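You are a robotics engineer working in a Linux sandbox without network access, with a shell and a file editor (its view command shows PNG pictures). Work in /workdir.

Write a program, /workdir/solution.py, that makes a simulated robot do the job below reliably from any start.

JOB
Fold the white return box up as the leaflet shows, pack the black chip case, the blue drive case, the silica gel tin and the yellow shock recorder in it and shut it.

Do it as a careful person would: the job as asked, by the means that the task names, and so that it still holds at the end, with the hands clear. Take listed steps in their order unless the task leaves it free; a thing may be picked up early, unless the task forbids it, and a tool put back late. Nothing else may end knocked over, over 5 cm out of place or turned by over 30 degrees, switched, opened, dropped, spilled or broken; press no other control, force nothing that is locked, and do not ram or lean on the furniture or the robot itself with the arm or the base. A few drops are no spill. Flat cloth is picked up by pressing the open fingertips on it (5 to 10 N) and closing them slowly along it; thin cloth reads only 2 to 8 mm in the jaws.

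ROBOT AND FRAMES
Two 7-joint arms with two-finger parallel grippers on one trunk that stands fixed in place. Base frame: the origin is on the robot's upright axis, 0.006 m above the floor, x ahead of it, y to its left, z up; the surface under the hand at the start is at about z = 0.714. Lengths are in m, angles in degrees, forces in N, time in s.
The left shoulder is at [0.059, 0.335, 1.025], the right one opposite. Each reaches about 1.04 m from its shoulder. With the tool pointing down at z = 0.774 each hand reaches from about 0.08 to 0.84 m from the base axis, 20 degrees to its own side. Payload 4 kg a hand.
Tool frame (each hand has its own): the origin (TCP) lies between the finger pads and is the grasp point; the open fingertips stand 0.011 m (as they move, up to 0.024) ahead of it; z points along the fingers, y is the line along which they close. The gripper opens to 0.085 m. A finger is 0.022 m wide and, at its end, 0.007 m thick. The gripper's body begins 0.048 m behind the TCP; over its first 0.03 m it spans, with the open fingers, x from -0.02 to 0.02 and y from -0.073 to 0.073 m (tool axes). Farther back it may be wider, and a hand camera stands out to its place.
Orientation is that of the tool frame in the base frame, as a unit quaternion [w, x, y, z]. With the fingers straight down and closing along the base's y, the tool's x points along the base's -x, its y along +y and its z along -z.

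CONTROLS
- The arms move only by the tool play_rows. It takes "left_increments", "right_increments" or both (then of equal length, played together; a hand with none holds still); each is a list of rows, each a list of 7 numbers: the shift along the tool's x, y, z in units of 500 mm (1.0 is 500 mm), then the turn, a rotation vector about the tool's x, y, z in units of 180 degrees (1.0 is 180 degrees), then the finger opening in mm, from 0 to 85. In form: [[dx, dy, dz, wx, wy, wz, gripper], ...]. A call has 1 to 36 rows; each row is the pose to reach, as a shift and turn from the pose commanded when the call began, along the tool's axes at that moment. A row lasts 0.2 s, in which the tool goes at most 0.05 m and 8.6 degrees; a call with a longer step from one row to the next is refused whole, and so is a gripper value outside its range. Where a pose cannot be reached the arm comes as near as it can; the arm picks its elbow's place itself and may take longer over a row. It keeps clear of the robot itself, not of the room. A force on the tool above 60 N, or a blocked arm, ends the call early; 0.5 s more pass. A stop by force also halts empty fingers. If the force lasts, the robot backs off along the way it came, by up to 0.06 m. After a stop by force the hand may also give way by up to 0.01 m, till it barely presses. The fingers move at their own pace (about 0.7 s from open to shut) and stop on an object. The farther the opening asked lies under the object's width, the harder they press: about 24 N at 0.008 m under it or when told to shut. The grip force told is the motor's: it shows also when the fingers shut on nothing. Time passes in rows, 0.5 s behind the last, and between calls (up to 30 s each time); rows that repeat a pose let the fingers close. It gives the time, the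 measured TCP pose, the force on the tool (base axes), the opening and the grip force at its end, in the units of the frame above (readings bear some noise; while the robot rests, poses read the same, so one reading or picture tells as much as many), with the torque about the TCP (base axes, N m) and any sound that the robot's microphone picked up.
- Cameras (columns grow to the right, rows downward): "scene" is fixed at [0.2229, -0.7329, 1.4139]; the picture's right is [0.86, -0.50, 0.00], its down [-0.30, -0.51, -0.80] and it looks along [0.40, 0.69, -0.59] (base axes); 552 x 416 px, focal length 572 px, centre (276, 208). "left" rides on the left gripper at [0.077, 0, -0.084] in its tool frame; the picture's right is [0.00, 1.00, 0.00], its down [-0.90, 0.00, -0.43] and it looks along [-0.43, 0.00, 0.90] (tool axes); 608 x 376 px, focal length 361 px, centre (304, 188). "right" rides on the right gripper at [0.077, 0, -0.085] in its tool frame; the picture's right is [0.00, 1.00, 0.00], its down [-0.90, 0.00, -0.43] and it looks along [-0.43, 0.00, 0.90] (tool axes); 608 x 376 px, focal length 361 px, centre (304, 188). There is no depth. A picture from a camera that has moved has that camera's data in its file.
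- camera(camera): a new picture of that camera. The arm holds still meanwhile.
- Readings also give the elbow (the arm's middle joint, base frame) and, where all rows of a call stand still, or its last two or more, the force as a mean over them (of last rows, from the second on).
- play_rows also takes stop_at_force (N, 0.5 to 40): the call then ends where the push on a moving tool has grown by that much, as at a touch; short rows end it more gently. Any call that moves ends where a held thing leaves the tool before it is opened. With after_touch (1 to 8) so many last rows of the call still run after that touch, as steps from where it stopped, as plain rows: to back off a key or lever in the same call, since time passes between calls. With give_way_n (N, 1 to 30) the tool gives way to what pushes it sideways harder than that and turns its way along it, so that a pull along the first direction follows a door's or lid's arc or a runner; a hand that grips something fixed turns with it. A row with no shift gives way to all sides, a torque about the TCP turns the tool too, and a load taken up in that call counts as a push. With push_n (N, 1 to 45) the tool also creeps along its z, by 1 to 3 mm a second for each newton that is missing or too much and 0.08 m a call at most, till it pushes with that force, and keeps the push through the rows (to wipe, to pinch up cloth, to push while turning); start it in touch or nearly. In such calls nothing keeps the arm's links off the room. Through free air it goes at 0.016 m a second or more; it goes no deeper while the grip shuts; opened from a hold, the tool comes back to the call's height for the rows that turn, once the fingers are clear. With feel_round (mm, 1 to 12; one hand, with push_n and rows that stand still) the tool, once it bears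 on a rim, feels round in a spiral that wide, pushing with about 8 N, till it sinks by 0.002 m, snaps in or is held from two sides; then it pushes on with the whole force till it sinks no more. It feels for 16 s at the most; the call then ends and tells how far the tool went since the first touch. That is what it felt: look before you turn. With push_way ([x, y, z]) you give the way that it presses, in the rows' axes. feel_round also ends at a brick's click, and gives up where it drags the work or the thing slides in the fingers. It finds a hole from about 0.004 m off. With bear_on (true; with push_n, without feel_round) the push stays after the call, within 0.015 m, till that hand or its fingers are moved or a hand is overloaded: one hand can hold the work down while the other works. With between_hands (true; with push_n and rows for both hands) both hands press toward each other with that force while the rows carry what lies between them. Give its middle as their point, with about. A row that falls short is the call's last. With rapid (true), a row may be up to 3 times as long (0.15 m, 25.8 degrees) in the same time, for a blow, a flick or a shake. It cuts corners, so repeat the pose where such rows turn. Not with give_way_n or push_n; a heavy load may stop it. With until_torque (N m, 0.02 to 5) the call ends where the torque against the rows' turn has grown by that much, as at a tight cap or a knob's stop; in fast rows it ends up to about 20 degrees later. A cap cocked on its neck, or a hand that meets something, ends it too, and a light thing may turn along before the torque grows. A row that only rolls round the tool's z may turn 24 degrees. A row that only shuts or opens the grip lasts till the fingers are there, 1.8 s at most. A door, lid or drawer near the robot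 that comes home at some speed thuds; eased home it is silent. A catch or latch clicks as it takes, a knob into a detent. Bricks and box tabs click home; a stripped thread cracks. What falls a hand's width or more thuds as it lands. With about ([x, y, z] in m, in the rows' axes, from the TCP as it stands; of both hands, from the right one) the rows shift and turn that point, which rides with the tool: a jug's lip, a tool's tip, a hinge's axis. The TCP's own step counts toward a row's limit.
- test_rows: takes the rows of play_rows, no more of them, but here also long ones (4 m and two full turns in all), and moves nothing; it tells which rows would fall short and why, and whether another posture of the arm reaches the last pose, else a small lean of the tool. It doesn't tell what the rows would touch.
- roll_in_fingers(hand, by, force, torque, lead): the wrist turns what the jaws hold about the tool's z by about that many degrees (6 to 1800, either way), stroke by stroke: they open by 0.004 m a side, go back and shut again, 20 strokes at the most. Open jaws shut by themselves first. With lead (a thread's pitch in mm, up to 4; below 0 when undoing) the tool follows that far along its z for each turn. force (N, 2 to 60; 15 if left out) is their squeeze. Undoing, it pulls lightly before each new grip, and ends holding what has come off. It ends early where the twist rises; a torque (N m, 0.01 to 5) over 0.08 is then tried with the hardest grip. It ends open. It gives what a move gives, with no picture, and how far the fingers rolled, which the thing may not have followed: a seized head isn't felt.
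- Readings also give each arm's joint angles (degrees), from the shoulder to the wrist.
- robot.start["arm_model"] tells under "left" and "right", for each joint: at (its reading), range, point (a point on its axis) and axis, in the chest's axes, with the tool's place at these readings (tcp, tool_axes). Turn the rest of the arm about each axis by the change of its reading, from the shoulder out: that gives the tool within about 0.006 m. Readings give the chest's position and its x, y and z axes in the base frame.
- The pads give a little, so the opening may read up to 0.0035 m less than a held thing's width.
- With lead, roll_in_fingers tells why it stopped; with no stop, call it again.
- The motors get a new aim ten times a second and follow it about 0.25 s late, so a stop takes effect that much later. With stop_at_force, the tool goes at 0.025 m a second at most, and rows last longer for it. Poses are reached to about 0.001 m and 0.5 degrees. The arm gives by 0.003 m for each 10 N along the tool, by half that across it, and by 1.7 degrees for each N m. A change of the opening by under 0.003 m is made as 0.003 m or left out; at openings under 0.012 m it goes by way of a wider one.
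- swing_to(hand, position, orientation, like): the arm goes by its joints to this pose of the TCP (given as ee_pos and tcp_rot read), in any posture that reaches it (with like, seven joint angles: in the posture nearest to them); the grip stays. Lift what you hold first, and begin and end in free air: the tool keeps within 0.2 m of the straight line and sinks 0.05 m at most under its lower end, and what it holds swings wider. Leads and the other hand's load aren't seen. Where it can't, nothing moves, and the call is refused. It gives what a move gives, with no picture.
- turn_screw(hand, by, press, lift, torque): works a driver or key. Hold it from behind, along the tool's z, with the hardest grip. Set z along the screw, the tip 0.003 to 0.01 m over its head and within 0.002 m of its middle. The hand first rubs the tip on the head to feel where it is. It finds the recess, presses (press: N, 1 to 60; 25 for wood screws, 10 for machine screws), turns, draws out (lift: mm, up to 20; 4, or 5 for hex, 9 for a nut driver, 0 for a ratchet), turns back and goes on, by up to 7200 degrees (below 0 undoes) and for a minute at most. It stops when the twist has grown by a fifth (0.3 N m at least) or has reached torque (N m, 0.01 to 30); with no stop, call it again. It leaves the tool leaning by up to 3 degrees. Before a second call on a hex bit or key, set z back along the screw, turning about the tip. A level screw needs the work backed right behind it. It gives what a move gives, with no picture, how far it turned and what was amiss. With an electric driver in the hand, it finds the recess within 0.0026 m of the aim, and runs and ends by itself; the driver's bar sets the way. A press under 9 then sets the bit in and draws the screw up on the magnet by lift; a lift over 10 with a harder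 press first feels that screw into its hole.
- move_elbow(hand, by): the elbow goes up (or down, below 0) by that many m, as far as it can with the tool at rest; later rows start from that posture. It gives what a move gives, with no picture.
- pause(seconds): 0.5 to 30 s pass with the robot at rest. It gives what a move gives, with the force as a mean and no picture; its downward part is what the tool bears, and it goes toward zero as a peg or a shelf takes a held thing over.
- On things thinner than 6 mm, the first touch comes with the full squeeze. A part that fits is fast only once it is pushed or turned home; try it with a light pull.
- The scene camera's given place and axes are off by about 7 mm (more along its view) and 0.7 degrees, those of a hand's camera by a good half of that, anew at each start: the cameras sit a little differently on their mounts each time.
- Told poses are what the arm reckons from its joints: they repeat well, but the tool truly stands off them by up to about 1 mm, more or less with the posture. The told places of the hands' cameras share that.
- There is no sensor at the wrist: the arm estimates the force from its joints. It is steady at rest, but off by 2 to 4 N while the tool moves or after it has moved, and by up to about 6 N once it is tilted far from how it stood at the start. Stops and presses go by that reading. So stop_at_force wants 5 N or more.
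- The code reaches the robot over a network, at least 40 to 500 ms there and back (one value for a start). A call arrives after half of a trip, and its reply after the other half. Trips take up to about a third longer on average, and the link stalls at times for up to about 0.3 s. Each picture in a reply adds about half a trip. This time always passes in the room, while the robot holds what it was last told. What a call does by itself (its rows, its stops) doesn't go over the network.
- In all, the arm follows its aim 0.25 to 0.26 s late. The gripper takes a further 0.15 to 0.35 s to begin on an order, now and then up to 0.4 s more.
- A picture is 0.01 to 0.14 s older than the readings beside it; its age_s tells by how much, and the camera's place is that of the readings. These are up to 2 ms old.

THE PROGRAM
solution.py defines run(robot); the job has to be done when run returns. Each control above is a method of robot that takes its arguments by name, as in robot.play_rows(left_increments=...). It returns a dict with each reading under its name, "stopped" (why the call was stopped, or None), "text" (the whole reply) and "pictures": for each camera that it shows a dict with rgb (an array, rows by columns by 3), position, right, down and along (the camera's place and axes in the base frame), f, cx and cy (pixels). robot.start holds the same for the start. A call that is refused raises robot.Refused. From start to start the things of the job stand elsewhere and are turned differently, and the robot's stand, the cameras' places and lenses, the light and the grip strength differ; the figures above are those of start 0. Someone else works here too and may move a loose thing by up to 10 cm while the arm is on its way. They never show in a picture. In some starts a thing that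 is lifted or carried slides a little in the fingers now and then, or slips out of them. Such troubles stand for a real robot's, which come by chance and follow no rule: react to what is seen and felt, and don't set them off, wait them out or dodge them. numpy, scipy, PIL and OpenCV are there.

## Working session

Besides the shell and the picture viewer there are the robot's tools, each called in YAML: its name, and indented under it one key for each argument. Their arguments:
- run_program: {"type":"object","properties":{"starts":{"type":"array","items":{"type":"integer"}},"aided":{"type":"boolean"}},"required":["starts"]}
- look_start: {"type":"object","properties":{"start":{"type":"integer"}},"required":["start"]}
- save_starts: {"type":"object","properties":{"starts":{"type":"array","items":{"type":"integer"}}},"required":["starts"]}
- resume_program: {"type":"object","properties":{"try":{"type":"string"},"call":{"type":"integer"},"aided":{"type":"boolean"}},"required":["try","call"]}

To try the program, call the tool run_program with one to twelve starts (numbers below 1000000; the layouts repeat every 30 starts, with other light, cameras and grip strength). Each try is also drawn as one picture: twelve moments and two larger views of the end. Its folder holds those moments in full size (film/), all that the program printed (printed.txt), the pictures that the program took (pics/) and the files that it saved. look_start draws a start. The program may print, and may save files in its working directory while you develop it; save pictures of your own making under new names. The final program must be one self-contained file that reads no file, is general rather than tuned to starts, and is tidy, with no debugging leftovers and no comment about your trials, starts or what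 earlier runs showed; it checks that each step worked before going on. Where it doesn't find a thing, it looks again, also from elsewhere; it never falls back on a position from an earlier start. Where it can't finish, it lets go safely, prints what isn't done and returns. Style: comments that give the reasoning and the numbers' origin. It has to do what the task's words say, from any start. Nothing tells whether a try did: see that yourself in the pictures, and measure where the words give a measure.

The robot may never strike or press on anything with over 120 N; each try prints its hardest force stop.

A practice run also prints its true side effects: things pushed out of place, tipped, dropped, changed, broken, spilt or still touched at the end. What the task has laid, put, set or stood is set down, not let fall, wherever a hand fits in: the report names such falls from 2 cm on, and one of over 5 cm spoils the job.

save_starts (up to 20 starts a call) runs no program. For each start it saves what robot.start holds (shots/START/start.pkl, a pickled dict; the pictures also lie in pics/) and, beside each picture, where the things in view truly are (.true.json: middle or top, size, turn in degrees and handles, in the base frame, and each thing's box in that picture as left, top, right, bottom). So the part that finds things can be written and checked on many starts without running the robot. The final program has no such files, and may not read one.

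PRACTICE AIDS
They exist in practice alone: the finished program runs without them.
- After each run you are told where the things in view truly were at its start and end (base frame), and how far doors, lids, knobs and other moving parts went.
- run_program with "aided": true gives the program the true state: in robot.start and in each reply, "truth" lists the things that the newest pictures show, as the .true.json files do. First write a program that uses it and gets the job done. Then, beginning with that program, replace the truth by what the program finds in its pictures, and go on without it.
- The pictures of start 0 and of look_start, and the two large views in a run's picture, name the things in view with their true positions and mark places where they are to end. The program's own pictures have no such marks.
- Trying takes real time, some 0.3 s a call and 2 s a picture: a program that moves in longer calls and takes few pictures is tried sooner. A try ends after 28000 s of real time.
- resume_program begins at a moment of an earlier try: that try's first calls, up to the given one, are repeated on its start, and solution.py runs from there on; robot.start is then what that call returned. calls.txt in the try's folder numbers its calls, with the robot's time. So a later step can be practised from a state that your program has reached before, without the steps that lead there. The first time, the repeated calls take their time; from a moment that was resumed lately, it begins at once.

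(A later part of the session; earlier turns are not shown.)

View /workdir/tmp/m.png

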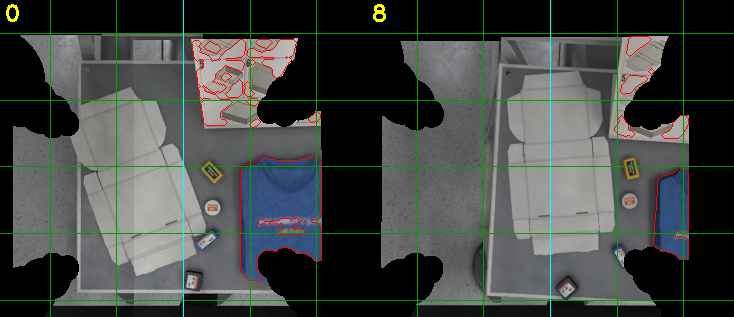

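```bash
cd /workdir && wc -l src/*.py && cat dev/build.sh && cat src/a_base.py
```

```text
  152 src/a_base.py
  366 src/b_card.py
  117 src/c_scene.py
  133 src/d_arms.py
  182 src/e_bench.py
  297 src/f_tray.py
  119 src/g_pack.py
  227 src/h_lid.py
   56 src/z_run.py
 1649 total
#!/bin/bash
# build.sh STOP MAXFAIL [try step]
cd /workdir
( cat src/*.py; echo "STOP=${1:-99}; MAXFAIL=${2:-99}"; [ -n "$3" ] && cat runs/$3/state$4.txt; cat dev/hooks.py ) > solution.py
python3 -m pyflakes solution.py 2>/dev/null | grep -v RESUME; python3 -c "exec(open('solution.py').read())"
if [ -n "$3" ]; then python3 - <<P
exec(open('runs/$3/state$4.txt').read()); print(RESUME[:3])
L=open('runs/$3/calls.txt').read().split('\n')
print([l for l in L if len(l.split())>2 and abs(float(l.split()[1])-RESUME[1])<3])
P
fi
"""Fold the white return box, pack the four parts in it and shut it.

Lengths are in mm, angles in degrees and forces in N; metres appear only where
the robot is spoken to.  The box frame has its origin on the table under the
middle of the box's floor, x toward the lid, y to the left and z up.

The card keeps only about 0.6 of the angle that a crease was bent to, and a
crease takes about 0.3 N m while the whole box weighs about 1 N.  So every
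crease is bent well past where it is to stay, and one hand always holds the box
while the other works.  A hinged model of the card is fitted to the hand
cameras' pictures before and after each step.
"""
import re
from collections import namedtuple

import cv2
import numpy as np
from scipy import ndimage
from scipy.optimize import linear_sum_assignment
from scipy.spatial.distance import cdist
from scipy.spatial.transform import Rotation

X, Y, Z = np.eye(3)
HANDS = ('left', 'right')
SIDE = {'left': 1, 'right': -1}
OTHER = {'left': 'right', 'right': 'left'}


class Failed(Exception):
    """A step could not be done."""


# ------------------------------------------------------------------ geometry

def vec(*values):
    return np.array(values, float)


def unit(v):
    return v / np.maximum(np.linalg.norm(v, axis=-1, keepdims=True), 1e-9)


def cos(angle):
    return np.cos(np.radians(angle))


def sin(angle):
    return np.sin(np.radians(angle))


def heading(v):
    return np.degrees(np.arctan2(v[1], v[0]))


def wrap(angle, period=360):
    return (angle + period / 2) % period - period / 2


def turn(axis, angle):
    return cv2.Rodrigues(unit(axis) * np.radians(angle))[0]


def rotation_vector(R):
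    return Rotation.from_matrix(R).as_rotvec(degrees=True)


def arc(outward, angle):
    """The level direction `outward`, raised by the angle."""
    return outward * cos(angle) + Z * sin(angle)


def level(v):
    return v * [1, 1, 0]


def excess(value):
    return np.maximum(value, 0)


def steps(first, last, step):
    """Evenly spaced values from first to last, at most step apart."""
    return np.linspace(first, last, int(np.ceil(abs(last - first) / step)) + 1)


def grid(*axes):
    return np.stack(np.meshgrid(*axes, indexing='ij'), -1).reshape(-1, len(axes))


def placed(points, places):
    """The points turned and shifted to each of the places (x, y, yaw)."""
    c, s = cos(places[:, 2:]), sin(places[:, 2:])
    x, y, z = np.asarray(points, float).T
    return np.stack([c * x - s * y + places[:, :1], s * x + c * y + places[:, 1:2],
                     z + 0 * c], -1)


# ---------------------------------------------------------------- the gripper

Pose = namedtuple('Pose', 'tcp R grip')
FINGER_WIDTH, FINGER_THICKNESS = 22, 7
OPEN = 85


def tip_ahead(grip):
    """The fingertips swing forward from 11 to 24 mm past the TCP as they close."""
    return np.interp(grip, [0, 20, 35, 50, 65, 75, 85], [24, 23.8, 22.7, 20.7, 17.5, 14.7, 11])


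def tip_of(pose):
    return pose.tcp + pose.R[:, 2] * tip_ahead(pose.grip)


def shifted(pose, by):
    return pose._replace(tcp=pose.tcp + by)


def opened(pose, grip):
    return pose._replace(grip=grip)


def backed(pose, distance):
    return shifted(pose, -distance * pose.R[:, 2])


def dip(R):
    """How far the lower corner of a leaning fingertip lies below its middle."""
    return FINGER_WIDTH / 2 * abs(R[2, 0])


def tool(camera, lean=0 * X):
    """Tool axes for fingers that point down, with the hand's camera on the given side.

    The hand's body leans toward `lean`, by as many degrees as that is long.
    """
    angle = np.linalg.norm(lean)
    z = -Z * cos(angle) - unit(lean) * sin(angle)
    x = unit(camera - z * (camera @ z))
    return np.column_stack([x, np.cross(z, x), z])


def hand_balls(pose, with_body):
    """Centres and radii of balls that together cover a hand."""
    tip, half = tip_ahead(pose.grip), pose.grip / 2
    balls = [(x, half + out, tip - back, radius) for x in (-6, 6)
             for out, back, radius in ((4, 4, 8), (6, 16, 10), (7, 30, 11), (12, 46, 16))]
    balls += [(0, 52, -62, 24)]
    if with_body:
        balls += [(0, 0, z, 50) for z in (-85, -135, -190, -250, -310)] + [(68, 25, -100, 34)]
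    balls = np.array([(x, k * y, z, r) for x, y, z, r in balls for k in (1, -1)])
    return pose.tcp + balls[:, :3] @ pose.R.T, balls[:, 3]
```

```bash
cd /workdir && cat src/d_arms.py src/e_bench.py
```

```text
# ------------------------------------------------------------------- the arms

SHOULDER = {hand: vec(59, 335 * k, 1025) for hand, k in SIDE.items()}
WRIST = 310                 # from the TCP back to the wrist, by the arm's model
REACH = 735                 # from the shoulder to the wrist with the elbow straight
CAMERA = vec(77, 0, -84)    # the hand's camera in tool axes
CAMERA_TILT = 25.5


def wrist_of(pose):
    return backed(pose, WRIST).tcp


def stretch(hand, pose):
    return np.linalg.norm(wrist_of(pose) - SHOULDER[hand])


def strain(hand, wrists):
    """How far these places of the wrist lie outside easy reach, or too near the trunk."""
    distance = np.linalg.norm(wrists - SHOULDER[hand], axis=-1)
    return excess(distance - (REACH - 40)) / 2 + excess(270 - distance) + excess(220 - wrists[..., 0])


def lean_and_roll(hand, pose, last_joint=0):
    """The tool's lean as a rotation vector, and its camera's heading once it stands upright.

    The last joint ends where the camera points at the elbow, about 20 degrees
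    outside the shoulder, so the heading is counted from the opposite side.
    """
    lean = unit(np.cross(-Z, pose.R[:, 2])) * np.arccos(np.clip(-pose.R[2, 2], -1, 1))
    near = heading(pose.tcp - SHOULDER[hand]) - (20 + last_joint) * SIDE[hand]
    return lean, near + wrap(heading(pose.R[:, 0] @ cv2.Rodrigues(lean)[0]) - near)


def crossing(hand, first, last, last_joint):
    """Poses along a straight line, rolling the way that the last joint allows."""
    (lean, roll), (last_lean, last_roll) = lean_and_roll(hand, first, last_joint), lean_and_roll(hand, last)
    count = 2 + int(max(abs(last_roll - roll) / 45, np.linalg.norm(last.tcp - first.tcp) / 50))
    return [Pose(first.tcp + t * (last.tcp - first.tcp),
                 cv2.Rodrigues(lean + t * (last_lean - lean))[0]
                 @ turn(Z, roll + t * (last_roll - roll)) @ tool(X),
                 last.grip if t else first.grip) for t in np.linspace(0, 1, count)]


class Arms:
    """Moves the hands.  `at` holds their measured poses, `aim` the commanded ones.

    The arms are soft (about 2 N a mm downward), so a steady push is an aim
    that lies some millimetres inside the work.
    """

    def __init__(self, robot):
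        self.robot, self.clicks = robot, 0
        self.take(robot.start)
        self.aim = dict(self.at)

    def take(self, reply):
        self.at = {hand: Pose(1000 * np.array(reply[hand + '_ee_pos']),
                              Rotation.from_quat(np.roll(reply[hand + '_tcp_rot'], -1)).as_matrix(),
                              np.clip(1000 * reply[hand + '_gripper_width'], 0, OPEN))
                   for hand in HANDS}
        self.force = {hand: np.array(reply[hand + '_wrist_force']) for hand in HANDS}
        self.last_joint = {hand: reply[hand + '_joint angles'][-1] for hand in HANDS}
        self.clicks += reply['text'].count('click')

    def adopt(self, hand):
        self.aim[hand] = opened(self.at[hand], self.aim[hand].grip)

    def rows(self, paths):
        def row(aim, pose):
            return vec(*(pose.tcp - aim.tcp) @ aim.R / 500, *rotation_vector(aim.R.T @ pose.R) / 180,
                       pose.grip).tolist()

        return {hand + '_increments': [row(self.aim[hand], pose) for pose in path[:36]]
                for hand, path in paths.items()}

    def can(self, hand, path):
        sample = [path[int(k)] for k in np.unique(np.linspace(0, len(path) - 1, 36).round())]
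        return 'fall short' not in self.robot.test_rows(**self.rows({hand: sample}))['text']

    def fill_in(self, paths, step):
        """The paths cut into rows of at most step mm and 8 degrees, in time with each other."""
        filled = {hand: [self.aim[hand]] for hand in paths}
        for goals in zip(*paths.values()):
            legs = [(path, path[-1], goal, rotation_vector(path[-1].R.T @ goal.R))
                    for path, goal in zip(filled.values(), goals)]
            count = 1 + int(max(max(np.linalg.norm(goal.tcp - first.tcp) / step, np.linalg.norm(swing) / 8)
                                for _, first, goal, swing in legs))
            for path, first, goal, swing in legs:
                path += [Pose(first.tcp + t * (goal.tcp - first.tcp),
                              first.R @ turn(swing, t * np.linalg.norm(swing)), goal.grip)
                         for t in np.arange(1, count + 1) / count]
        return {hand: path[1:] for hand, path in filled.items()}

    def move(self, paths, step=40, carrying=False, **options):
        """Moves the hands through their paths, at most step mm in each 0.2 s.

        The robot also reports a lost load when card slides off an empty
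        finger, which is a failure only when something is being carried.
        A stop takes the push off both hands, so the idle one has to press anew.
        """
        while all(paths.values()):
            paths = self.fill_in(paths, step)
            reply = self.robot.play_rows(**self.rows(paths), **options)
            self.take(reply)
            trouble = reply['stopped'] or ('out of reach' if 'out of reach' in reply['text'] else '')
            row = re.search(r'row (\d+)', trouble)
            done = int(row.group(1)) if row else 36
            idle = {hand: [aim] for hand, aim in self.aim.items() if hand not in paths}
            self.aim.update({hand: path[:done][-1] for hand, path in paths.items()})
            if trouble:
                for hand in HANDS if reply['stopped'] else paths:
                    self.adopt(hand)
                if carrying or 'left the tool' not in trouble:
                    raise Failed(trouble)
                if idle:
                    self.move(idle, 5)
            paths = {hand: path[done - bool(trouble):] for hand, path in paths.items()}

    def grip(self, hand, width):
        self.move({hand: [opened(self.aim[hand], width)] * 3})

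    def swing(self, hand, pose):
        """Goes to the pose in a posture with the elbow high."""
        self.take(self.robot.swing_to(
            hand=hand, position=(pose.tcp / 1000).tolist(), like=[-20, 25, -50, 65, 20, 80, 50],
            orientation=np.roll(Rotation.from_matrix(pose.R).as_quat(), 1).tolist()))
        self.adopt(hand)

    def wait(self, seconds):
        self.take(self.robot.pause(seconds=seconds))


# ------------------------------------------------- looking and getting about

class Bench:
    """What is known about the table, the box and the parts, and how the hands get about there."""

    def __init__(self, robot):
        self.robot, self.arms = robot, Arms(robot)
        self.mounts = {hand: np.zeros(6) for hand in HANDS}
        self.box = self.table = self.holder = None
        self.parts, self.packed, self.locked = {}, {}, {}

    def toward_shoulder(self, hand, point=0 * X):
        """The level direction from a point to the hand's shoulder, both in the box frame."""
        return unit(level(self.box.to_box(SHOULDER[hand]) - point))

    def route(self, hand, pose):
        """Up, across at the lowest height that clears the card, and down to the pose."""
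        for height in self.box['z'] + steps(90, 330, 40):
            ends = [shifted(end, excess(height - tip_of(end)[2]) * Z) for end in (self.arms.aim[hand], pose)]
            across = crossing(hand, *ends, self.arms.last_joint[hand])
            if self.box.gap(across) > 15:
                break
        return across + [pose]

    def approach(self, hand, plans):
        """Takes the hand to the start of the first plan that the arm can follow, and returns it.

        A plan is a list of paths.  An elbow that has drifted may rule them all
        out; then the arm takes a fresh posture high above the card and tries again.
        """
        plans = [plan for plan in plans if all(235 < stretch(hand, pose) < REACH - 15 for pose in sum(plan, []))]
        for afresh in (False, True):
            if afresh and plans:
                self.unwind(hand)
            for plan in plans:
                route = self.route(hand, plan[0][0])
                if self.arms.can(hand, route + sum(plan, [])):
                    self.arms.move({hand: route})
                    self.arms.adopt(hand)
                    return plan
        raise Failed(f'the {hand} arm cannot get there')

    def unwind(self, hand):
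        k, aim, height = SIDE[hand], self.arms.aim[hand], self.box.rim()[:, 0, 2].max() + 110
        self.arms.move({hand: [shifted(aim, excess(height - aim.tcp[2]) * Z)]})
        self.arms.swing(hand, Pose(vec(450, 300 * k, height + 60), tool(-k * Y, 20 * k * Y), aim.grip))

    def release(self):
        """Takes the holding finger off the floor, gently so that the card doesn't jump."""
        if self.holder:
            hand, self.holder = self.holder, None
            self.arms.move({hand: [opened(shifted(self.arms.at[hand], 8 * Z), 0)]}, 7)
            self.park(hand)

    def park(self, hand):
        """Puts the hand out of the other one's way, on its own side."""
        k = SIDE[hand]
        R = tool(-k * Y, 20 * k * Y)
        self.approach(hand, ([[Pose(vec(x, self.box['y'] + k * y, self.box['z'] + 240), R,
                                    self.arms.aim[hand].grip)]] for y in (260, 200) for x in (420, 500)))

    def hold(self, hand, spot, brace):
        """Pins the floor to the table with one shut hand.

        It presses with 40 N, and with 8 N toward `brace`, from where the other hand will push.
        """
        def plans():
            for lean in (0, -12, -24, 12):
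                for camera in (-side, side):
                    R = tool(camera, 24 * side + lean * X)
                    poses = [self.box.pose(spot + (CARD + dip(R) + z) * Z, R) for z in (12, 0, -8)]
                    yield [poses[:1], poses[1:]]

        arms, side = self.arms, SIDE[hand] * Y
        if self.holder != OTHER[hand]:
            self.park(OTHER[hand])
        self.release()
        _, press = self.approach(hand, plans())
        free = arms.force[hand]
        arms.move({hand: press}, 6)
        self.holder = hand
        for _ in range(2):
            lacking = 40 * Z - 8 * self.box.R @ brace - (arms.force[hand] - free)
            arms.move({hand: [shifted(arms.aim[hand], -lacking * [0.6, 0.6, 0.4])]}, 4)
        if arms.force[hand][2] - free[2] < 25:
            raise Failed('the finger does not bear on the floor')
        self.box['z'] = tip_of(arms.at[hand])[2] - dip(press[0].R) - CARD + 0.6

    def picture(self, hand):
        return View(self.robot.camera(camera=hand)['pictures'][hand], hand, self.arms.at, self.mounts[hand])

    def view(self, hand, target, offset, rolls=(0, 30, -30, 60, 90, 135)):
        """A picture of the target from `offset` away (box frame), or from as near there as can be."""
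        def plans():
            for way in (0, 60, 120, 200):
                eye = target + offset + way * home
                along = unit(target - eye)
                for roll in rolls:
                    side = turn(Z, roll * SIDE[hand]) @ (-SIDE[hand] * Y)
                    up = unit(side - along * (side @ along))
                    R = self.box.R @ np.column_stack([up, np.cross(along, up), along]) @ turn(Y, CAMERA_TILT)
                    pose = Pose(self.box.to_base(eye) - R @ CAMERA, R, OPEN)
                    if self.box.gap([pose]) > 20:
                        yield [[pose]]

        home = self.toward_shoulder(hand, target + offset)
        self.approach(hand, plans())
        return self.picture(hand)

    def locate(self, views, unsure):
        """Fits the box to the views; `unsure` gives the range of each crease that has moved."""
        for span, swing, blur in ((15, 4, 2), (110, 30, 6)):
            box = search_place(self.box, views, self.box.place + grid(
                *[np.linspace(-span, span, 15)] * 2, np.linspace(-swing, swing, 9)), blur)
            box = search_place(box, views, box.place + grid(
                *[np.linspace(-span, span, 9) / 10] * 2, np.linspace(-swing, swing, 9) / 7), 1.2)
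            for name, (low, high) in unsure.items():
                box = search_angle(box, views, name, steps(low, high, 2), carried_by(name, unsure))
            bent = {name: 5 if name in unsure else 2 for name in CREASES
                    if abs(box[name]) > 5 and name not in self.locked}
            box = fit(box, views, {'x': 5, 'y': 5, 'yaw': 2, **bent})
            if support(box, views) > 0.5:
                self.box = box
                return True
        return False

    def look(self, hand, target, offset=300 * Z, unsure=()):
        """Looks at the box; where that fails, again from higher up and from the side."""
        for further in (0 * Z, 100 * Z + 80 * SIDE[hand] * Y):
            if self.locate([self.view(hand, target, offset + further)], dict(unsure)):
                return
        raise Failed('the box is not found')

    def expect(self, name, low, high):
        if not low <= self.box[name] <= high:
            raise Failed(f'the {name} stands at {self.box[name]:.0f} degrees')

    def note_parts(self, views):
        """Notes where the parts are, and tells which ones the views show."""
        sightings = {name: find_part(part, views, self.box.origin + PART_HEIGHT * Z, 480)
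                     for name, part in PARTS.items()}
        seen = {name: sighting for name, sighting in sightings.items() if sighting}
        self.parts.update(seen)
        return seen

    def gap_to_parts(self, points, but=None):
        """How far the points lie, seen from above, from the nearest part on the table."""
        gaps = np.full(points.shape[:-1], 1000.0)
        for name, sighting in self.parts.items():
            if name != but:
                off = abs((points - sighting.at) @ turn(Z, sighting.yaw))[..., :2] - vec(*PARTS[name][:2]) / 2
                gaps = np.minimum(gaps, np.linalg.norm(excess(off), axis=-1) - excess(-off.max(-1)))
        return gaps

    def crowding(self, pose, but):
        """How near the hand comes to the card, the other parts and whatever else is on the table.

        The heights of those other things aren't known, so they count less higher up.
        """
        balls, radii = hand_balls(pose, with_body=True)
        heights = balls[:, 2] - radii - self.box['z']
        return (excess(6 - self.box.gap([pose]))
                + excess(6 + radii - self.gap_to_parts(balls, but))[heights < PART_HEIGHT + 6].max(initial=0)
                + (excess(radii - self.table.clearance(balls)) * np.interp(heights, [30, 60], [1, 0.1])).max())

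    def cost_of_places(self, places, wrists, overhang):
        """How badly each place (x, y, yaw) suits the box, counting the way there.

        `wrists` tells for each hand where in the box frame its wrist has to get to.
        """
        rim = self.box.to_box(self.box.rim()[::9, 0])
        cost = 0.1 * np.linalg.norm((places - self.box.place) * [1, 1, 2], axis=1)
        cost += 4 * excess(-overhang - self.table.margin(placed(PANELS['floor'].outline, places)).min(1))
        for part in (1 / 3, 2 / 3, 1):
            points = placed(rim, self.box.place + part * (places - self.box.place))
            cost += 10 * excess(15 * part - self.table.clearance(points).min(1))
            gap = self.gap_to_parts(points).min(1)
            cost += 3 * excess(-gap) + 0.3 * excess(15 * part - gap)
        return cost + sum(strain(hand, placed(points, places) + self.box['z'] * Z).max(1)
                          for hand, points in wrists.items())
```

```bash
cd /workdir && cat src/b_card.py src/c_scene.py
```

```text
# ------------------------------------------------------------------- the card
# Creases and outlines of the flat blank, measured in pictures of it.

CARD = 3.0
HALF_X, HALF_Y = 86.5, 101.5        # the floor's creases
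WALL, BACK_WALL = 51.0, 52.0        # heights of the walls
EAR_X = 83.3                        # the ears' creases
WALL_TOP, INNER_WALL = 7.0, 48.5    # the front wall's top strip and inner leaf
LID, WING_Y, FLAP = 162.5, 97.0, 42.3
TAB_Y = (38, 74)                    # where the inner wall's tabs and their slots are
SLOT_X = (-81.8, -77.2)
FRONT_EDGE = HALF_X + WALL + WALL_TOP + INNER_WALL
LID_X = HALF_X + BACK_WALL

Panel = namedtuple('Panel', 'parent crease outward outline')


def flat_points(points):
    return np.array([(x, y, 0) for x, y in points], float)


def rectangle(xs, ys):
    return flat_points([(xs[0], ys[0]), (xs[1], ys[0]), (xs[1], ys[1]), (xs[0], ys[1])])


def make_panels():
    def strip(parent, near, length, half_width, far_half_width):
        far = near + np.sign(near) * length
        return Panel(parent, near * X, np.sign(near) * X, flat_points(
            [(near, half_width), (far, far_half_width), (far, -far_half_width), (near, -half_width)]))

    panels = {
        'floor': Panel(None, None, None, rectangle((-HALF_X, HALF_X), (-HALF_Y, HALF_Y))),
        'front wall': strip('floor', -HALF_X, WALL, 103, 103),
        'wall top': strip('front wall', -HALF_X - WALL, WALL_TOP, 98.8, 98.8),
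        'inner wall': strip('wall top', INNER_WALL - FRONT_EDGE, INNER_WALL, 98.8, 96),
        'back wall': strip('floor', HALF_X, BACK_WALL, HALF_Y, HALF_Y),
        'lid': strip('back wall', LID_X, LID, WING_Y, WING_Y),
        'flap': strip('lid', LID_X + LID, FLAP, 91.8, 80),
    }
    side = rectangle((-EAR_X, EAR_X), (HALF_Y, HALF_Y + WALL))
    ear = flat_points([(EAR_X, 104.7), (142.2, 104.7), (142.2, 140.6), (122, 150.6), (EAR_X, 150.6)])
    wing = flat_points([(144.3, WING_Y), (147.8, 108), (165, 125), (191, 139.5), (277.4, 139.5),
                        (294.4, WING_Y)])
    for hand, k in SIDE.items():
        panels[hand + ' side'] = Panel('floor', k * HALF_Y * Y, k * Y, side * [1, k, 1])
        for end, j in ((' front ear', -1), (' back ear', 1)):
            panels[hand + end] = Panel(hand + ' side', j * EAR_X * X, j * X, ear * [j, k, 1])
        panels[hand + ' wing'] = Panel('lid', k * WING_Y * Y, k * Y, wing * [1, k, 1])
    return panels


PANELS = make_panels()
CREASES = list(PANELS)[1:]


def sides_of(outline):
    """Both ends and the outward normal of each side of a convex outline."""
    ends = np.roll(outline, -1, 0)
    normals = unit(np.cross(ends - outline, Z))
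    normals *= np.sign(normals[0] @ (outline[0] - outline.mean(0)))
    return outline, ends, normals


def make_rim(name):
    """Points round a panel, and the crease that each lies on, if any.

    They come in threes: on the inner face, on the outer face and on the cut between them.
    A point is four vectors: its place, the ways along and across the edge, its face's normal.
    """
    creases = [n for n, p in PANELS.items() if p.parent and name in (n, p.parent)]
    sides = list(zip(*sides_of(PANELS[name].outline)))
    if name == 'floor':
        sides += [(a, b, -out) for k in (1, -1)
                  for a, b, out in zip(*sides_of(rectangle(SLOT_X, TAB_Y) * [1, k, 1]))]
    rim, on_crease = [], []
    for a, b, out in sides:
        crease = next((n for n in creases if np.allclose(
            (np.array([a, b]) - PANELS[n].crease) @ PANELS[n].outward, 0)), '')
        count = int(np.linalg.norm(b - a) / 7.5)
        for k in range(count):
            point = a + (b - a) * (k + 0.5) / count
            if point[0] == -FRONT_EDGE and TAB_Y[0] < abs(point[1]) < TAB_Y[1]:
                point = point + CARD * out
            rim += [(point + CARD * Z, unit(b - a), out, Z), (point, unit(b - a), out, -Z),
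                    (point + CARD / 2 * Z, unit(b - a), Z, out)]
            on_crease += [crease] * 3
    return np.array(rim), np.array(on_crease)


RIMS = {name: make_rim(name) for name in PANELS}


class Box(dict):
    """Where the box stands (x, y, z, yaw) and how far each crease is folded."""

    @classmethod
    def flat(cls, **place):
        return cls(place, **dict.fromkeys(CREASES, 0.0))

    def but(self, changes):
        return Box({**self, **changes})

    @property
    def R(self):
        return turn(Z, self['yaw'])

    @property
    def origin(self):
        return vec(self['x'], self['y'], self['z'])

    @property
    def place(self):
        return vec(self['x'], self['y'], self['yaw'])

    def to_base(self, point):
        return self.origin + np.asarray(point, float) @ self.R.T

    def to_box(self, point):
        return (point - self.origin) @ self.R

    def pose(self, point, R, grip=0, aside=0):
        """The hand with its fingertips' middle, or the spot `aside` of it along y, at point."""
        R = self.R @ R
        return Pose(self.to_base(point) - R @ vec(0, aside, tip_ahead(grip)), R, grip)

    def frames(self):
        """For each panel, the turn and shift from the flat blank to the base frame."""
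        frames = {'floor': (self.R, self.origin)}
        for name, panel in list(PANELS.items())[1:]:
            R, shift = frames[panel.parent]
            fold = turn(np.cross(panel.outward, Z), self[name])
            pivot = panel.crease + CARD / 2 * Z
            frames[name] = R @ fold, shift + R @ (pivot - fold @ pivot)
        return frames

    def rim(self):
        """The rims of all panels in the base frame."""
        return np.concatenate([RIMS[name][0] @ R.T + np.outer([1, 0, 0, 0], shift)
                               for name, (R, shift) in self.frames().items()])

    def gap(self, poses):
        """The least distance between a hand at any of the poses and the card's raised rims."""
        rim = self.rim()[RIM_CUT, 0]
        rim = rim[rim[:, 2] > self['z'] + 2 * CARD]
        return min((cdist(rim, balls) - radii).min(initial=100)
                   for balls, radii in (hand_balls(pose, with_body=True) for pose in poses))

    def hides(self, eye, points):
        """Which points lie behind some panel, as seen from eye."""
        hidden = np.zeros(len(points), bool)
        for name, (R, shift) in self.frames().items():
            start, ray = (points - shift) @ R, unit(eye - points) @ R
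            way = (CARD / 2 - start[:, 2]) / np.where(ray[:, 2] == 0, 1e-9, ray[:, 2])
            corners, _, normals = sides_of(PANELS[name].outline)
            outside = (start + way[:, None] * ray) @ normals.T - (corners * normals).sum(1)
            hidden |= (way > 0) & (outside.max(1) < CARD / 2)
        return hidden

    def shown(self, view, panels=PANELS):
        """The rim points that the view should show.

        A cut shows as a brown band where it faces the camera.  A face shows as
        a step from white to darker only where it is lit, which is from above.
        """
        rim = self.rim()
        facing = (unit(view.eye - rim[:, 0]) * rim[:, 3]).sum(1)
        sharp = np.isin(RIM_CREASE, [name for name in CREASES if self[name] > 60]) & RIM_OUTER
        clear = np.where(RIM_CUT, facing > 0.55, (facing > 0.15) & (rim[:, 3, 2] > 0.5))
        index = np.flatnonzero(((RIM_CREASE == '') | sharp) & clear & np.isin(RIM_PANEL, list(panels)))
        return index[view.sees(rim[index, 0]) & ~self.hides(view.eye, rim[index, 0] + 2 * rim[index, 3])]

    def marks(self, view, index):
        """How these rim points lie in the picture."""
        return view.marks(*self.rim()[index, :3].swapaxes(0, 1), RIM_CUT[index])


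RIM_PANEL = np.concatenate([[name] * len(rim) for name, (rim, _) in RIMS.items()])
RIM_CREASE = np.concatenate([creases for _, creases in RIMS.values()])
RIM_INNER, RIM_OUTER, RIM_CUT = (np.arange(len(RIM_PANEL)) % 3 == k for k in range(3))


# ------------------------------------------------------------------- pictures

Marks = namedtuple('Marks', 'pixels normals cut')


class View:
    """A hand camera's picture.

    `mount` is how the camera sits off its told place (shift and turn along its
    own axes); all views of one hand share that array.
    """

    def __init__(self, picture, hand, poses, mount):
        self.hand, self.mount = hand, mount
        self.rgb = np.asarray(picture['rgb'], np.float32)
        self.grey = cv2.GaussianBlur(self.rgb.mean(2), (0, 0), 0.7) + 5
        white = self.rgb[self.grey >= np.percentile(self.grey, 80)].mean(0)
        warmth = cv2.GaussianBlur(self.rgb[..., 0] / white[0] - self.rgb[..., 2] / white[2], (0, 0), 1)
        self.brown = ndimage.white_tophat(np.maximum(warmth, -0.06), 13)
        cast = self.rgb[self.rgb.min(2) > 0.7 * self.rgb.max(2)].mean(0)
        self.rgb = self.rgb * cast.mean() / cast
        self.told_eye = 1000 * np.array(picture['position'])
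        self.told_axes = np.column_stack([picture[k] for k in ('right', 'down', 'along')])
        self.focal = picture['f']
        self.centre = vec(picture['cx'], picture['cy']) - 0.5
        self.size = vec(*self.grey.shape[::-1])
        balls = [hand_balls(poses[h], with_body=h != hand) for h in HANDS]
        self.balls, self.radii = (np.concatenate(part) for part in zip(*balls))
        self.fields = {}

    @property
    def eye(self):
        return self.told_eye + self.told_axes @ self.mount[:3]

    @property
    def axes(self):
        return self.told_axes @ cv2.Rodrigues(np.radians(self.mount[3:]))[0]

    def project(self, points):
        local = (points - self.eye) @ self.axes
        return self.centre + self.focal * local[..., :2] / np.maximum(local[..., 2:], 1)

    def sees(self, points):
        """Which points are in the picture and not behind a hand."""
        pixels = self.project(points)
        to_balls = self.balls - self.eye
        grazing = np.sqrt(np.maximum((to_balls ** 2).sum(1) - self.radii ** 2, 0))
        rays = points - self.eye
        behind = np.linalg.norm(rays, axis=-1, keepdims=True) > grazing - self.radii
        covered = ((unit(rays) @ to_balls.T > grazing) & behind).any(-1)
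        return ((pixels > 3) & (pixels < self.size - 4)).all(-1) & ~covered

    def from_above(self, points):
        """The colours at a grid of points, and which of the points are seen."""
        pixels = self.project(points).astype(np.float32)
        return cv2.remap(self.rgb, pixels, None, cv2.INTER_LINEAR), self.sees(points)

    def marks(self, points, along, across, cut):
        """Pixels of edge points, and the edges' outward normals in the picture."""
        pixels = self.project(points)
        normals = unit(self.project(points + along) - pixels)[..., ::-1] * [1, -1]
        outward = ((self.project(points + across) - pixels) * normals).sum(-1, keepdims=True)
        return Marks(pixels, normals * np.sign(outward), cut)

    def match(self, marks, blur):
        """From 0 to 1, how clearly the picture has a step or a brown band at the marks."""
        def at(field, pixels):
            pixels = np.clip(np.rint(pixels), 0, self.size - 1).astype(int)
            return field[pixels[..., 1], pixels[..., 0]]

        if blur not in self.fields:
            slope = np.dstack(np.gradient(cv2.GaussianBlur(np.log(self.grey), (0, 0), blur))[::-1])
            self.fields[blur] = (-slope / np.hypot(np.linalg.norm(slope, axis=2, keepdims=True), 0.06 / blur),
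                                 cv2.GaussianBlur(np.clip(self.brown / 0.08 - 0.2, 0, 1), (0, 0), blur) * blur)
        darkening, band = self.fields[blur]
        pixels, normals, cut = marks
        beside = sum(at(band, pixels + k * (2 * blur + 3) * normals) for k in (1, -1)) / 2
        return np.where(cut, np.clip(at(band, pixels) - beside, 0, 1),
                        excess((at(darkening, pixels) * normals).sum(-1)) ** 3)

    def misses(self, marks, reach):
        """How far along each mark's normal the nearest clear step or band lies; nan for none."""
        def profile(image):
            return sum(ndimage.map_coordinates(image, (lines + k * along).T[::-1], order=1, mode='nearest').T
                       for k in (-3, -1, 1, 3)) / 4

        pixels, normals, cut = marks
        offsets = np.arange(-reach - 1.5, reach + 2, 0.5)
        lines = pixels[:, None] + offsets[:, None] * normals[:, None]
        along = normals[:, None, ::-1] * [1, -1]
        grey = profile(self.grey)
        strength = np.where(cut[:, None], 1.7 * profile(self.brown)[:, 2:-2],
                            (grey[:, :-4] - grey[:, 4:]) / grey.max(1, keepdims=True))
        before, peak, after = strength[:, :-2], strength[:, 1:-1], strength[:, 2:]
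        offsets = offsets[3:-3]
        merit = peak * ((peak >= before) & (peak > after) & (peak > 0.06))
        best = np.arange(len(pixels)), (merit / (1 + (offsets / reach) ** 2)).argmax(1)
        between = (after[best] - before[best]) / np.maximum(
            2 * peak[best] - before[best] - after[best], 1e-9)
        return np.where(merit[best] > 0, offsets[best[1]] + between / 4, np.nan)


def search_place(box, views, places, blur, index=None):
    """The box at the one of the places (x, y, yaw) that the views bear out best.

    It goes by the rim points in `index`, or else by those shown at its present place.
    """
    score = np.zeros(len(places))
    for view in views:
        shown = box.shown(view) if index is None else index
        rim = box.but({'x': 0, 'y': 0, 'yaw': 0}).rim()[shown]
        for first in range(0, len(places), 500):
            some = places[first:first + 500]
            ways = (placed(rim[:, k], some * [0, 0, 1]) for k in (1, 2))
            marks = view.marks(placed(rim[:, 0], some), *ways, RIM_CUT[shown])
            inside = ((marks.pixels > 0) & (marks.pixels < view.size)).all(-1)
            score[first:first + 500] += ((view.match(marks, blur) - 0.2) * inside).sum(1)
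    return box.but(dict(zip(('x', 'y', 'yaw'), places[score.argmax()])))


def carried_by(name, but):
    """The panel and those that hang on it, as far as the creases in `but`."""
    return [name] + [further for child, panel in PANELS.items() if panel.parent == name and child not in but
                     for further in carried_by(child, but)]


def search_angle(box, views, name, angles, panels):
    """The box with that crease at the angle at which the views bear these panels out best."""
    def score(angle):
        trial = box.but({name: angle})
        return sum((view.match(trial.marks(view, trial.shown(view, panels)), 1.2) - 0.15).sum()
                   for view in views) - 0.01 * abs(angle - box[name])

    return box.but({name: max(angles, key=score)})


def fit(box, views, spreads, reaches=(5, 3, 2, 2), mounts=()):
    """Least-squares fit of the box's rim to the steps seen near it.

    `spreads` names the free values and how far each may be off.  The cameras'
    `mounts`, if given, are fitted along with them, in place.
    """
    names = list(spreads)
    expected = np.concatenate([[box[name] for name in names]] + [0 * m for m in mounts])
    spread = np.concatenate([list(spreads.values())] + [[3, 3, 7, 0.4, 0.4, 0.4] for _ in mounts])
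    values = np.concatenate([expected[:len(names)], *mounts])

    def adopt(values):
        for mount, part in zip(mounts, values[len(names):].reshape(-1, 6)):
            mount[:] = part
        return box.but(dict(zip(names, values)))

    for reach in reaches:
        now, found = adopt(values), []
        for view in views:
            index = now.shown(view)
            pixels, normals, _ = marks = now.marks(view, index)
            off = view.misses(marks, reach)
            good = np.isfinite(off)
            found.append((view, index[good], (pixels + off[:, None] * normals)[good], normals[good]))

        def errors(values):
            points = adopt(values).rim()[:, 0]
            return np.concatenate([((view.project(points[index]) - seen) * normals).sum(1)
                                   for view, index, seen, normals in found])

        error = errors(values)
        slopes = np.column_stack([(errors(values + nudge) - error) / 0.01
                                  for nudge in 0.01 * np.eye(len(values))])
        change = 0 * values
        for _ in range(4):
            weights = 1 / (1 + ((error + slopes @ change) / (0.35 * reach)) ** 2)
            change = np.linalg.solve(slopes.T * weights @ slopes + np.diag(spread ** -2.0),
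                                     (expected - values) / spread ** 2 - slopes.T * weights @ error)
        values = values + change
    return adopt(values)


def support(box, views, panels=PANELS):
    """The share of these panels' rim that the views show where the model has it."""
    misses = np.concatenate([view.misses(box.marks(view, box.shown(view, panels)), 2) for view in views])
    return np.isfinite(misses).sum() / (len(misses) + 2)


# -------------------------------------------------------- the parts, the table

# face: rectangles (colour, length, width, shift across), each painted over the one before
Part = namedtuple('Part', 'length width round face')
PART_HEIGHT = 17
PARTS = {
    'black chip case': Part(51, 51, False, [('dark', 51, 51, 0), ('light', 37, 32, 0), ('red', 37, 6, 13)]),
    'blue drive case': Part(68, 32, False, [('plain', 76, 40, 0), ('blue', 68, 32, 0), ('plain', 51, 23, 0)]),
    'silica gel tin': Part(46, 46, True, [('plain', 38, 30, 0), ('orange', 30, 19, 0)]),
    'yellow shock recorder': Part(60, 36, False,
                                  [('plain', 68, 44, 0), ('yellow', 60, 36, 0), ('plain', 43, 21, 0)]),
}
HUES = {'red': (2, 10), 'orange': (19, 11), 'yellow': (44, 12), 'blue': (224, 20)}
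Sighting = namedtuple('Sighting', 'score at yaw')


def level_square(middle, half, step):
    ticks = steps(-half, half, step)
    return middle + grid(ticks, ticks, [0]).reshape(len(ticks), len(ticks), 3)


def colours_of(rgb, step):
    """For each colour's name, how well each pixel (step mm wide) answers to it, from 0 to 1."""
    hue, saturation, value = cv2.split(cv2.cvtColor(rgb + 10, cv2.COLOR_RGB2HSV))
    # Glare pales a colour but leaves the difference between its channels.
    vivid = np.clip(np.maximum((saturation - 0.24) / 0.2, (saturation * value - 25) / 20), 0, 1)
    colours = {name: vivid * np.clip(2.5 - 2 * abs(wrap(hue - middle)) / width, 0, 1)
               for name, (middle, width) in HUES.items()}
    light = np.clip((value / ndimage.maximum_filter(value, int(30 / step)) - 0.45) / 0.2, 0, 1)
    return {**colours, 'plain': 1 - vivid, 'light': light * (1 - vivid), 'dark': 1 - light}


def match_face(part, view, middle, half, step, yaws):
    """The best sighting of the part's top in a level square round middle."""
    points = level_square(middle, half, step)
    rgb, seen = view.from_above(points)
    colours = colours_of(rgb, step)
    best = Sighting(0, middle, 0)
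    for yaw in yaws:
        along, across, _ = np.moveaxis(level_square(0, 42, step) @ turn(Z, yaw), 2, 0)
        taken, score = np.zeros(along.shape, bool), 1
        for colour, length, width, shift in part.face[::-1]:
            zone = (abs(along) < length / 2) & (abs(across - shift) < width / 2) & ~taken
            taken |= zone
            score = score * abs(cv2.filter2D(colours[colour] * seen, -1, zone / zone.sum(),
                                             borderType=cv2.BORDER_CONSTANT)) ** (1 / len(part.face))
        if score.max() > best.score:
            best = Sighting(score.max(), points.reshape(-1, 3)[score.argmax()], yaw)
    return best


def find_part(part, views, middle, half):
    """Where the views show the part's top, which is level with middle; None if nowhere."""
    sightings = []
    for view in views:
        rough = match_face(part, view, middle, half, 3, range(0, 360, 15))
        sightings.append(match_face(part, view, rough.at, 54, 1, rough.yaw + steps(-12, 12, 2)))
    best = max(sightings, key=lambda sighting: sighting.score)
    return best if best.score > 0.66 else None


class Table:
    """The table's near and left edges, and whatever else lies on it round the flat blank."""

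    STEP = 3

    def __init__(self, box, views, sightings):
        self.points = level_square(box.origin, 600, self.STEP)
        flat = self.points.reshape(-1, 3)
        known = box.hides(box.origin + 1e6 * Z, flat).reshape(self.points.shape[:2])
        known = ndimage.binary_dilation(known, iterations=3)
        pictures = [view.from_above(self.points) for view in views]
        pictures = [(rgb, seen & ~known) for rgb, seen in pictures]
        self.edges = self.find_edges(box, pictures)
        for sighting in sightings:
            known |= np.linalg.norm((self.points - sighting.at)[..., :2], axis=2) < 60
        top = (self.margin(self.points) > 25) & ~known
        taken = np.zeros(top.shape, bool)
        for rgb, seen in pictures:
            grey = rgb.mean(2)
            unlike = (colours_of(rgb, self.STEP)['plain'] < 0.3) | (grey > 1.6 * np.median(grey[seen & top]))
            taken |= ndimage.binary_opening(unlike & seen & top, iterations=3)
        self.free = self.STEP * ndimage.distance_transform_edt(~taken)

    def find_edges(self, box, pictures):
        """(outward normal, distance) of two white rims at right angles to each other."""
        ridges = []
        for rgb, seen in pictures:
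            bright = np.log(rgb.mean(2) + 5)
            ridge = bright - ndimage.grey_opening(bright, 9)
            ridges.append(self.points[(ridge > 0.15) & ndimage.binary_erosion(seen, iterations=2)])
        ridges = np.concatenate(ridges) - box.origin

        def best_line(angle):
            normal = turn(Z, angle) @ X
            counts, limits = np.histogram(ridges @ normal, steps(0, 600, 2))
            counts = np.convolve(counts, [-0.5] * 6 + [1] * 6 + [-0.5] * 6, 'same')
            return counts.max(), (normal, box.origin @ normal + limits[counts.argmax()] + 6)

        corners = [(best_line(angle + 90), best_line(angle + 180))
                   for angle in box['yaw'] + steps(-45, 45, 0.5)]
        return [edge for _, edge in max(corners, key=lambda pair: pair[0][0] + pair[1][0])]

    def margin(self, points):
        """How far the points lie inside the table's edges."""
        return np.min([distance - points @ normal for normal, distance in self.edges], 0)

    def brink(self, points):
        """From 0 to 1, how likely a fingertip set down just outside these points slips off the table."""
        return np.interp(self.margin(points), [-14, -6, 16, 24], [0, 1, 1, 0])

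    def clearance(self, points):
        """How far the points lie from things that are not part of the job."""
        cells = np.rint((points - self.points[0, 0])[..., :2] / self.STEP).astype(int)
        return self.free[tuple(np.moveaxis(np.clip(cells, 0, len(self.free) - 1), -1, 0))]
```

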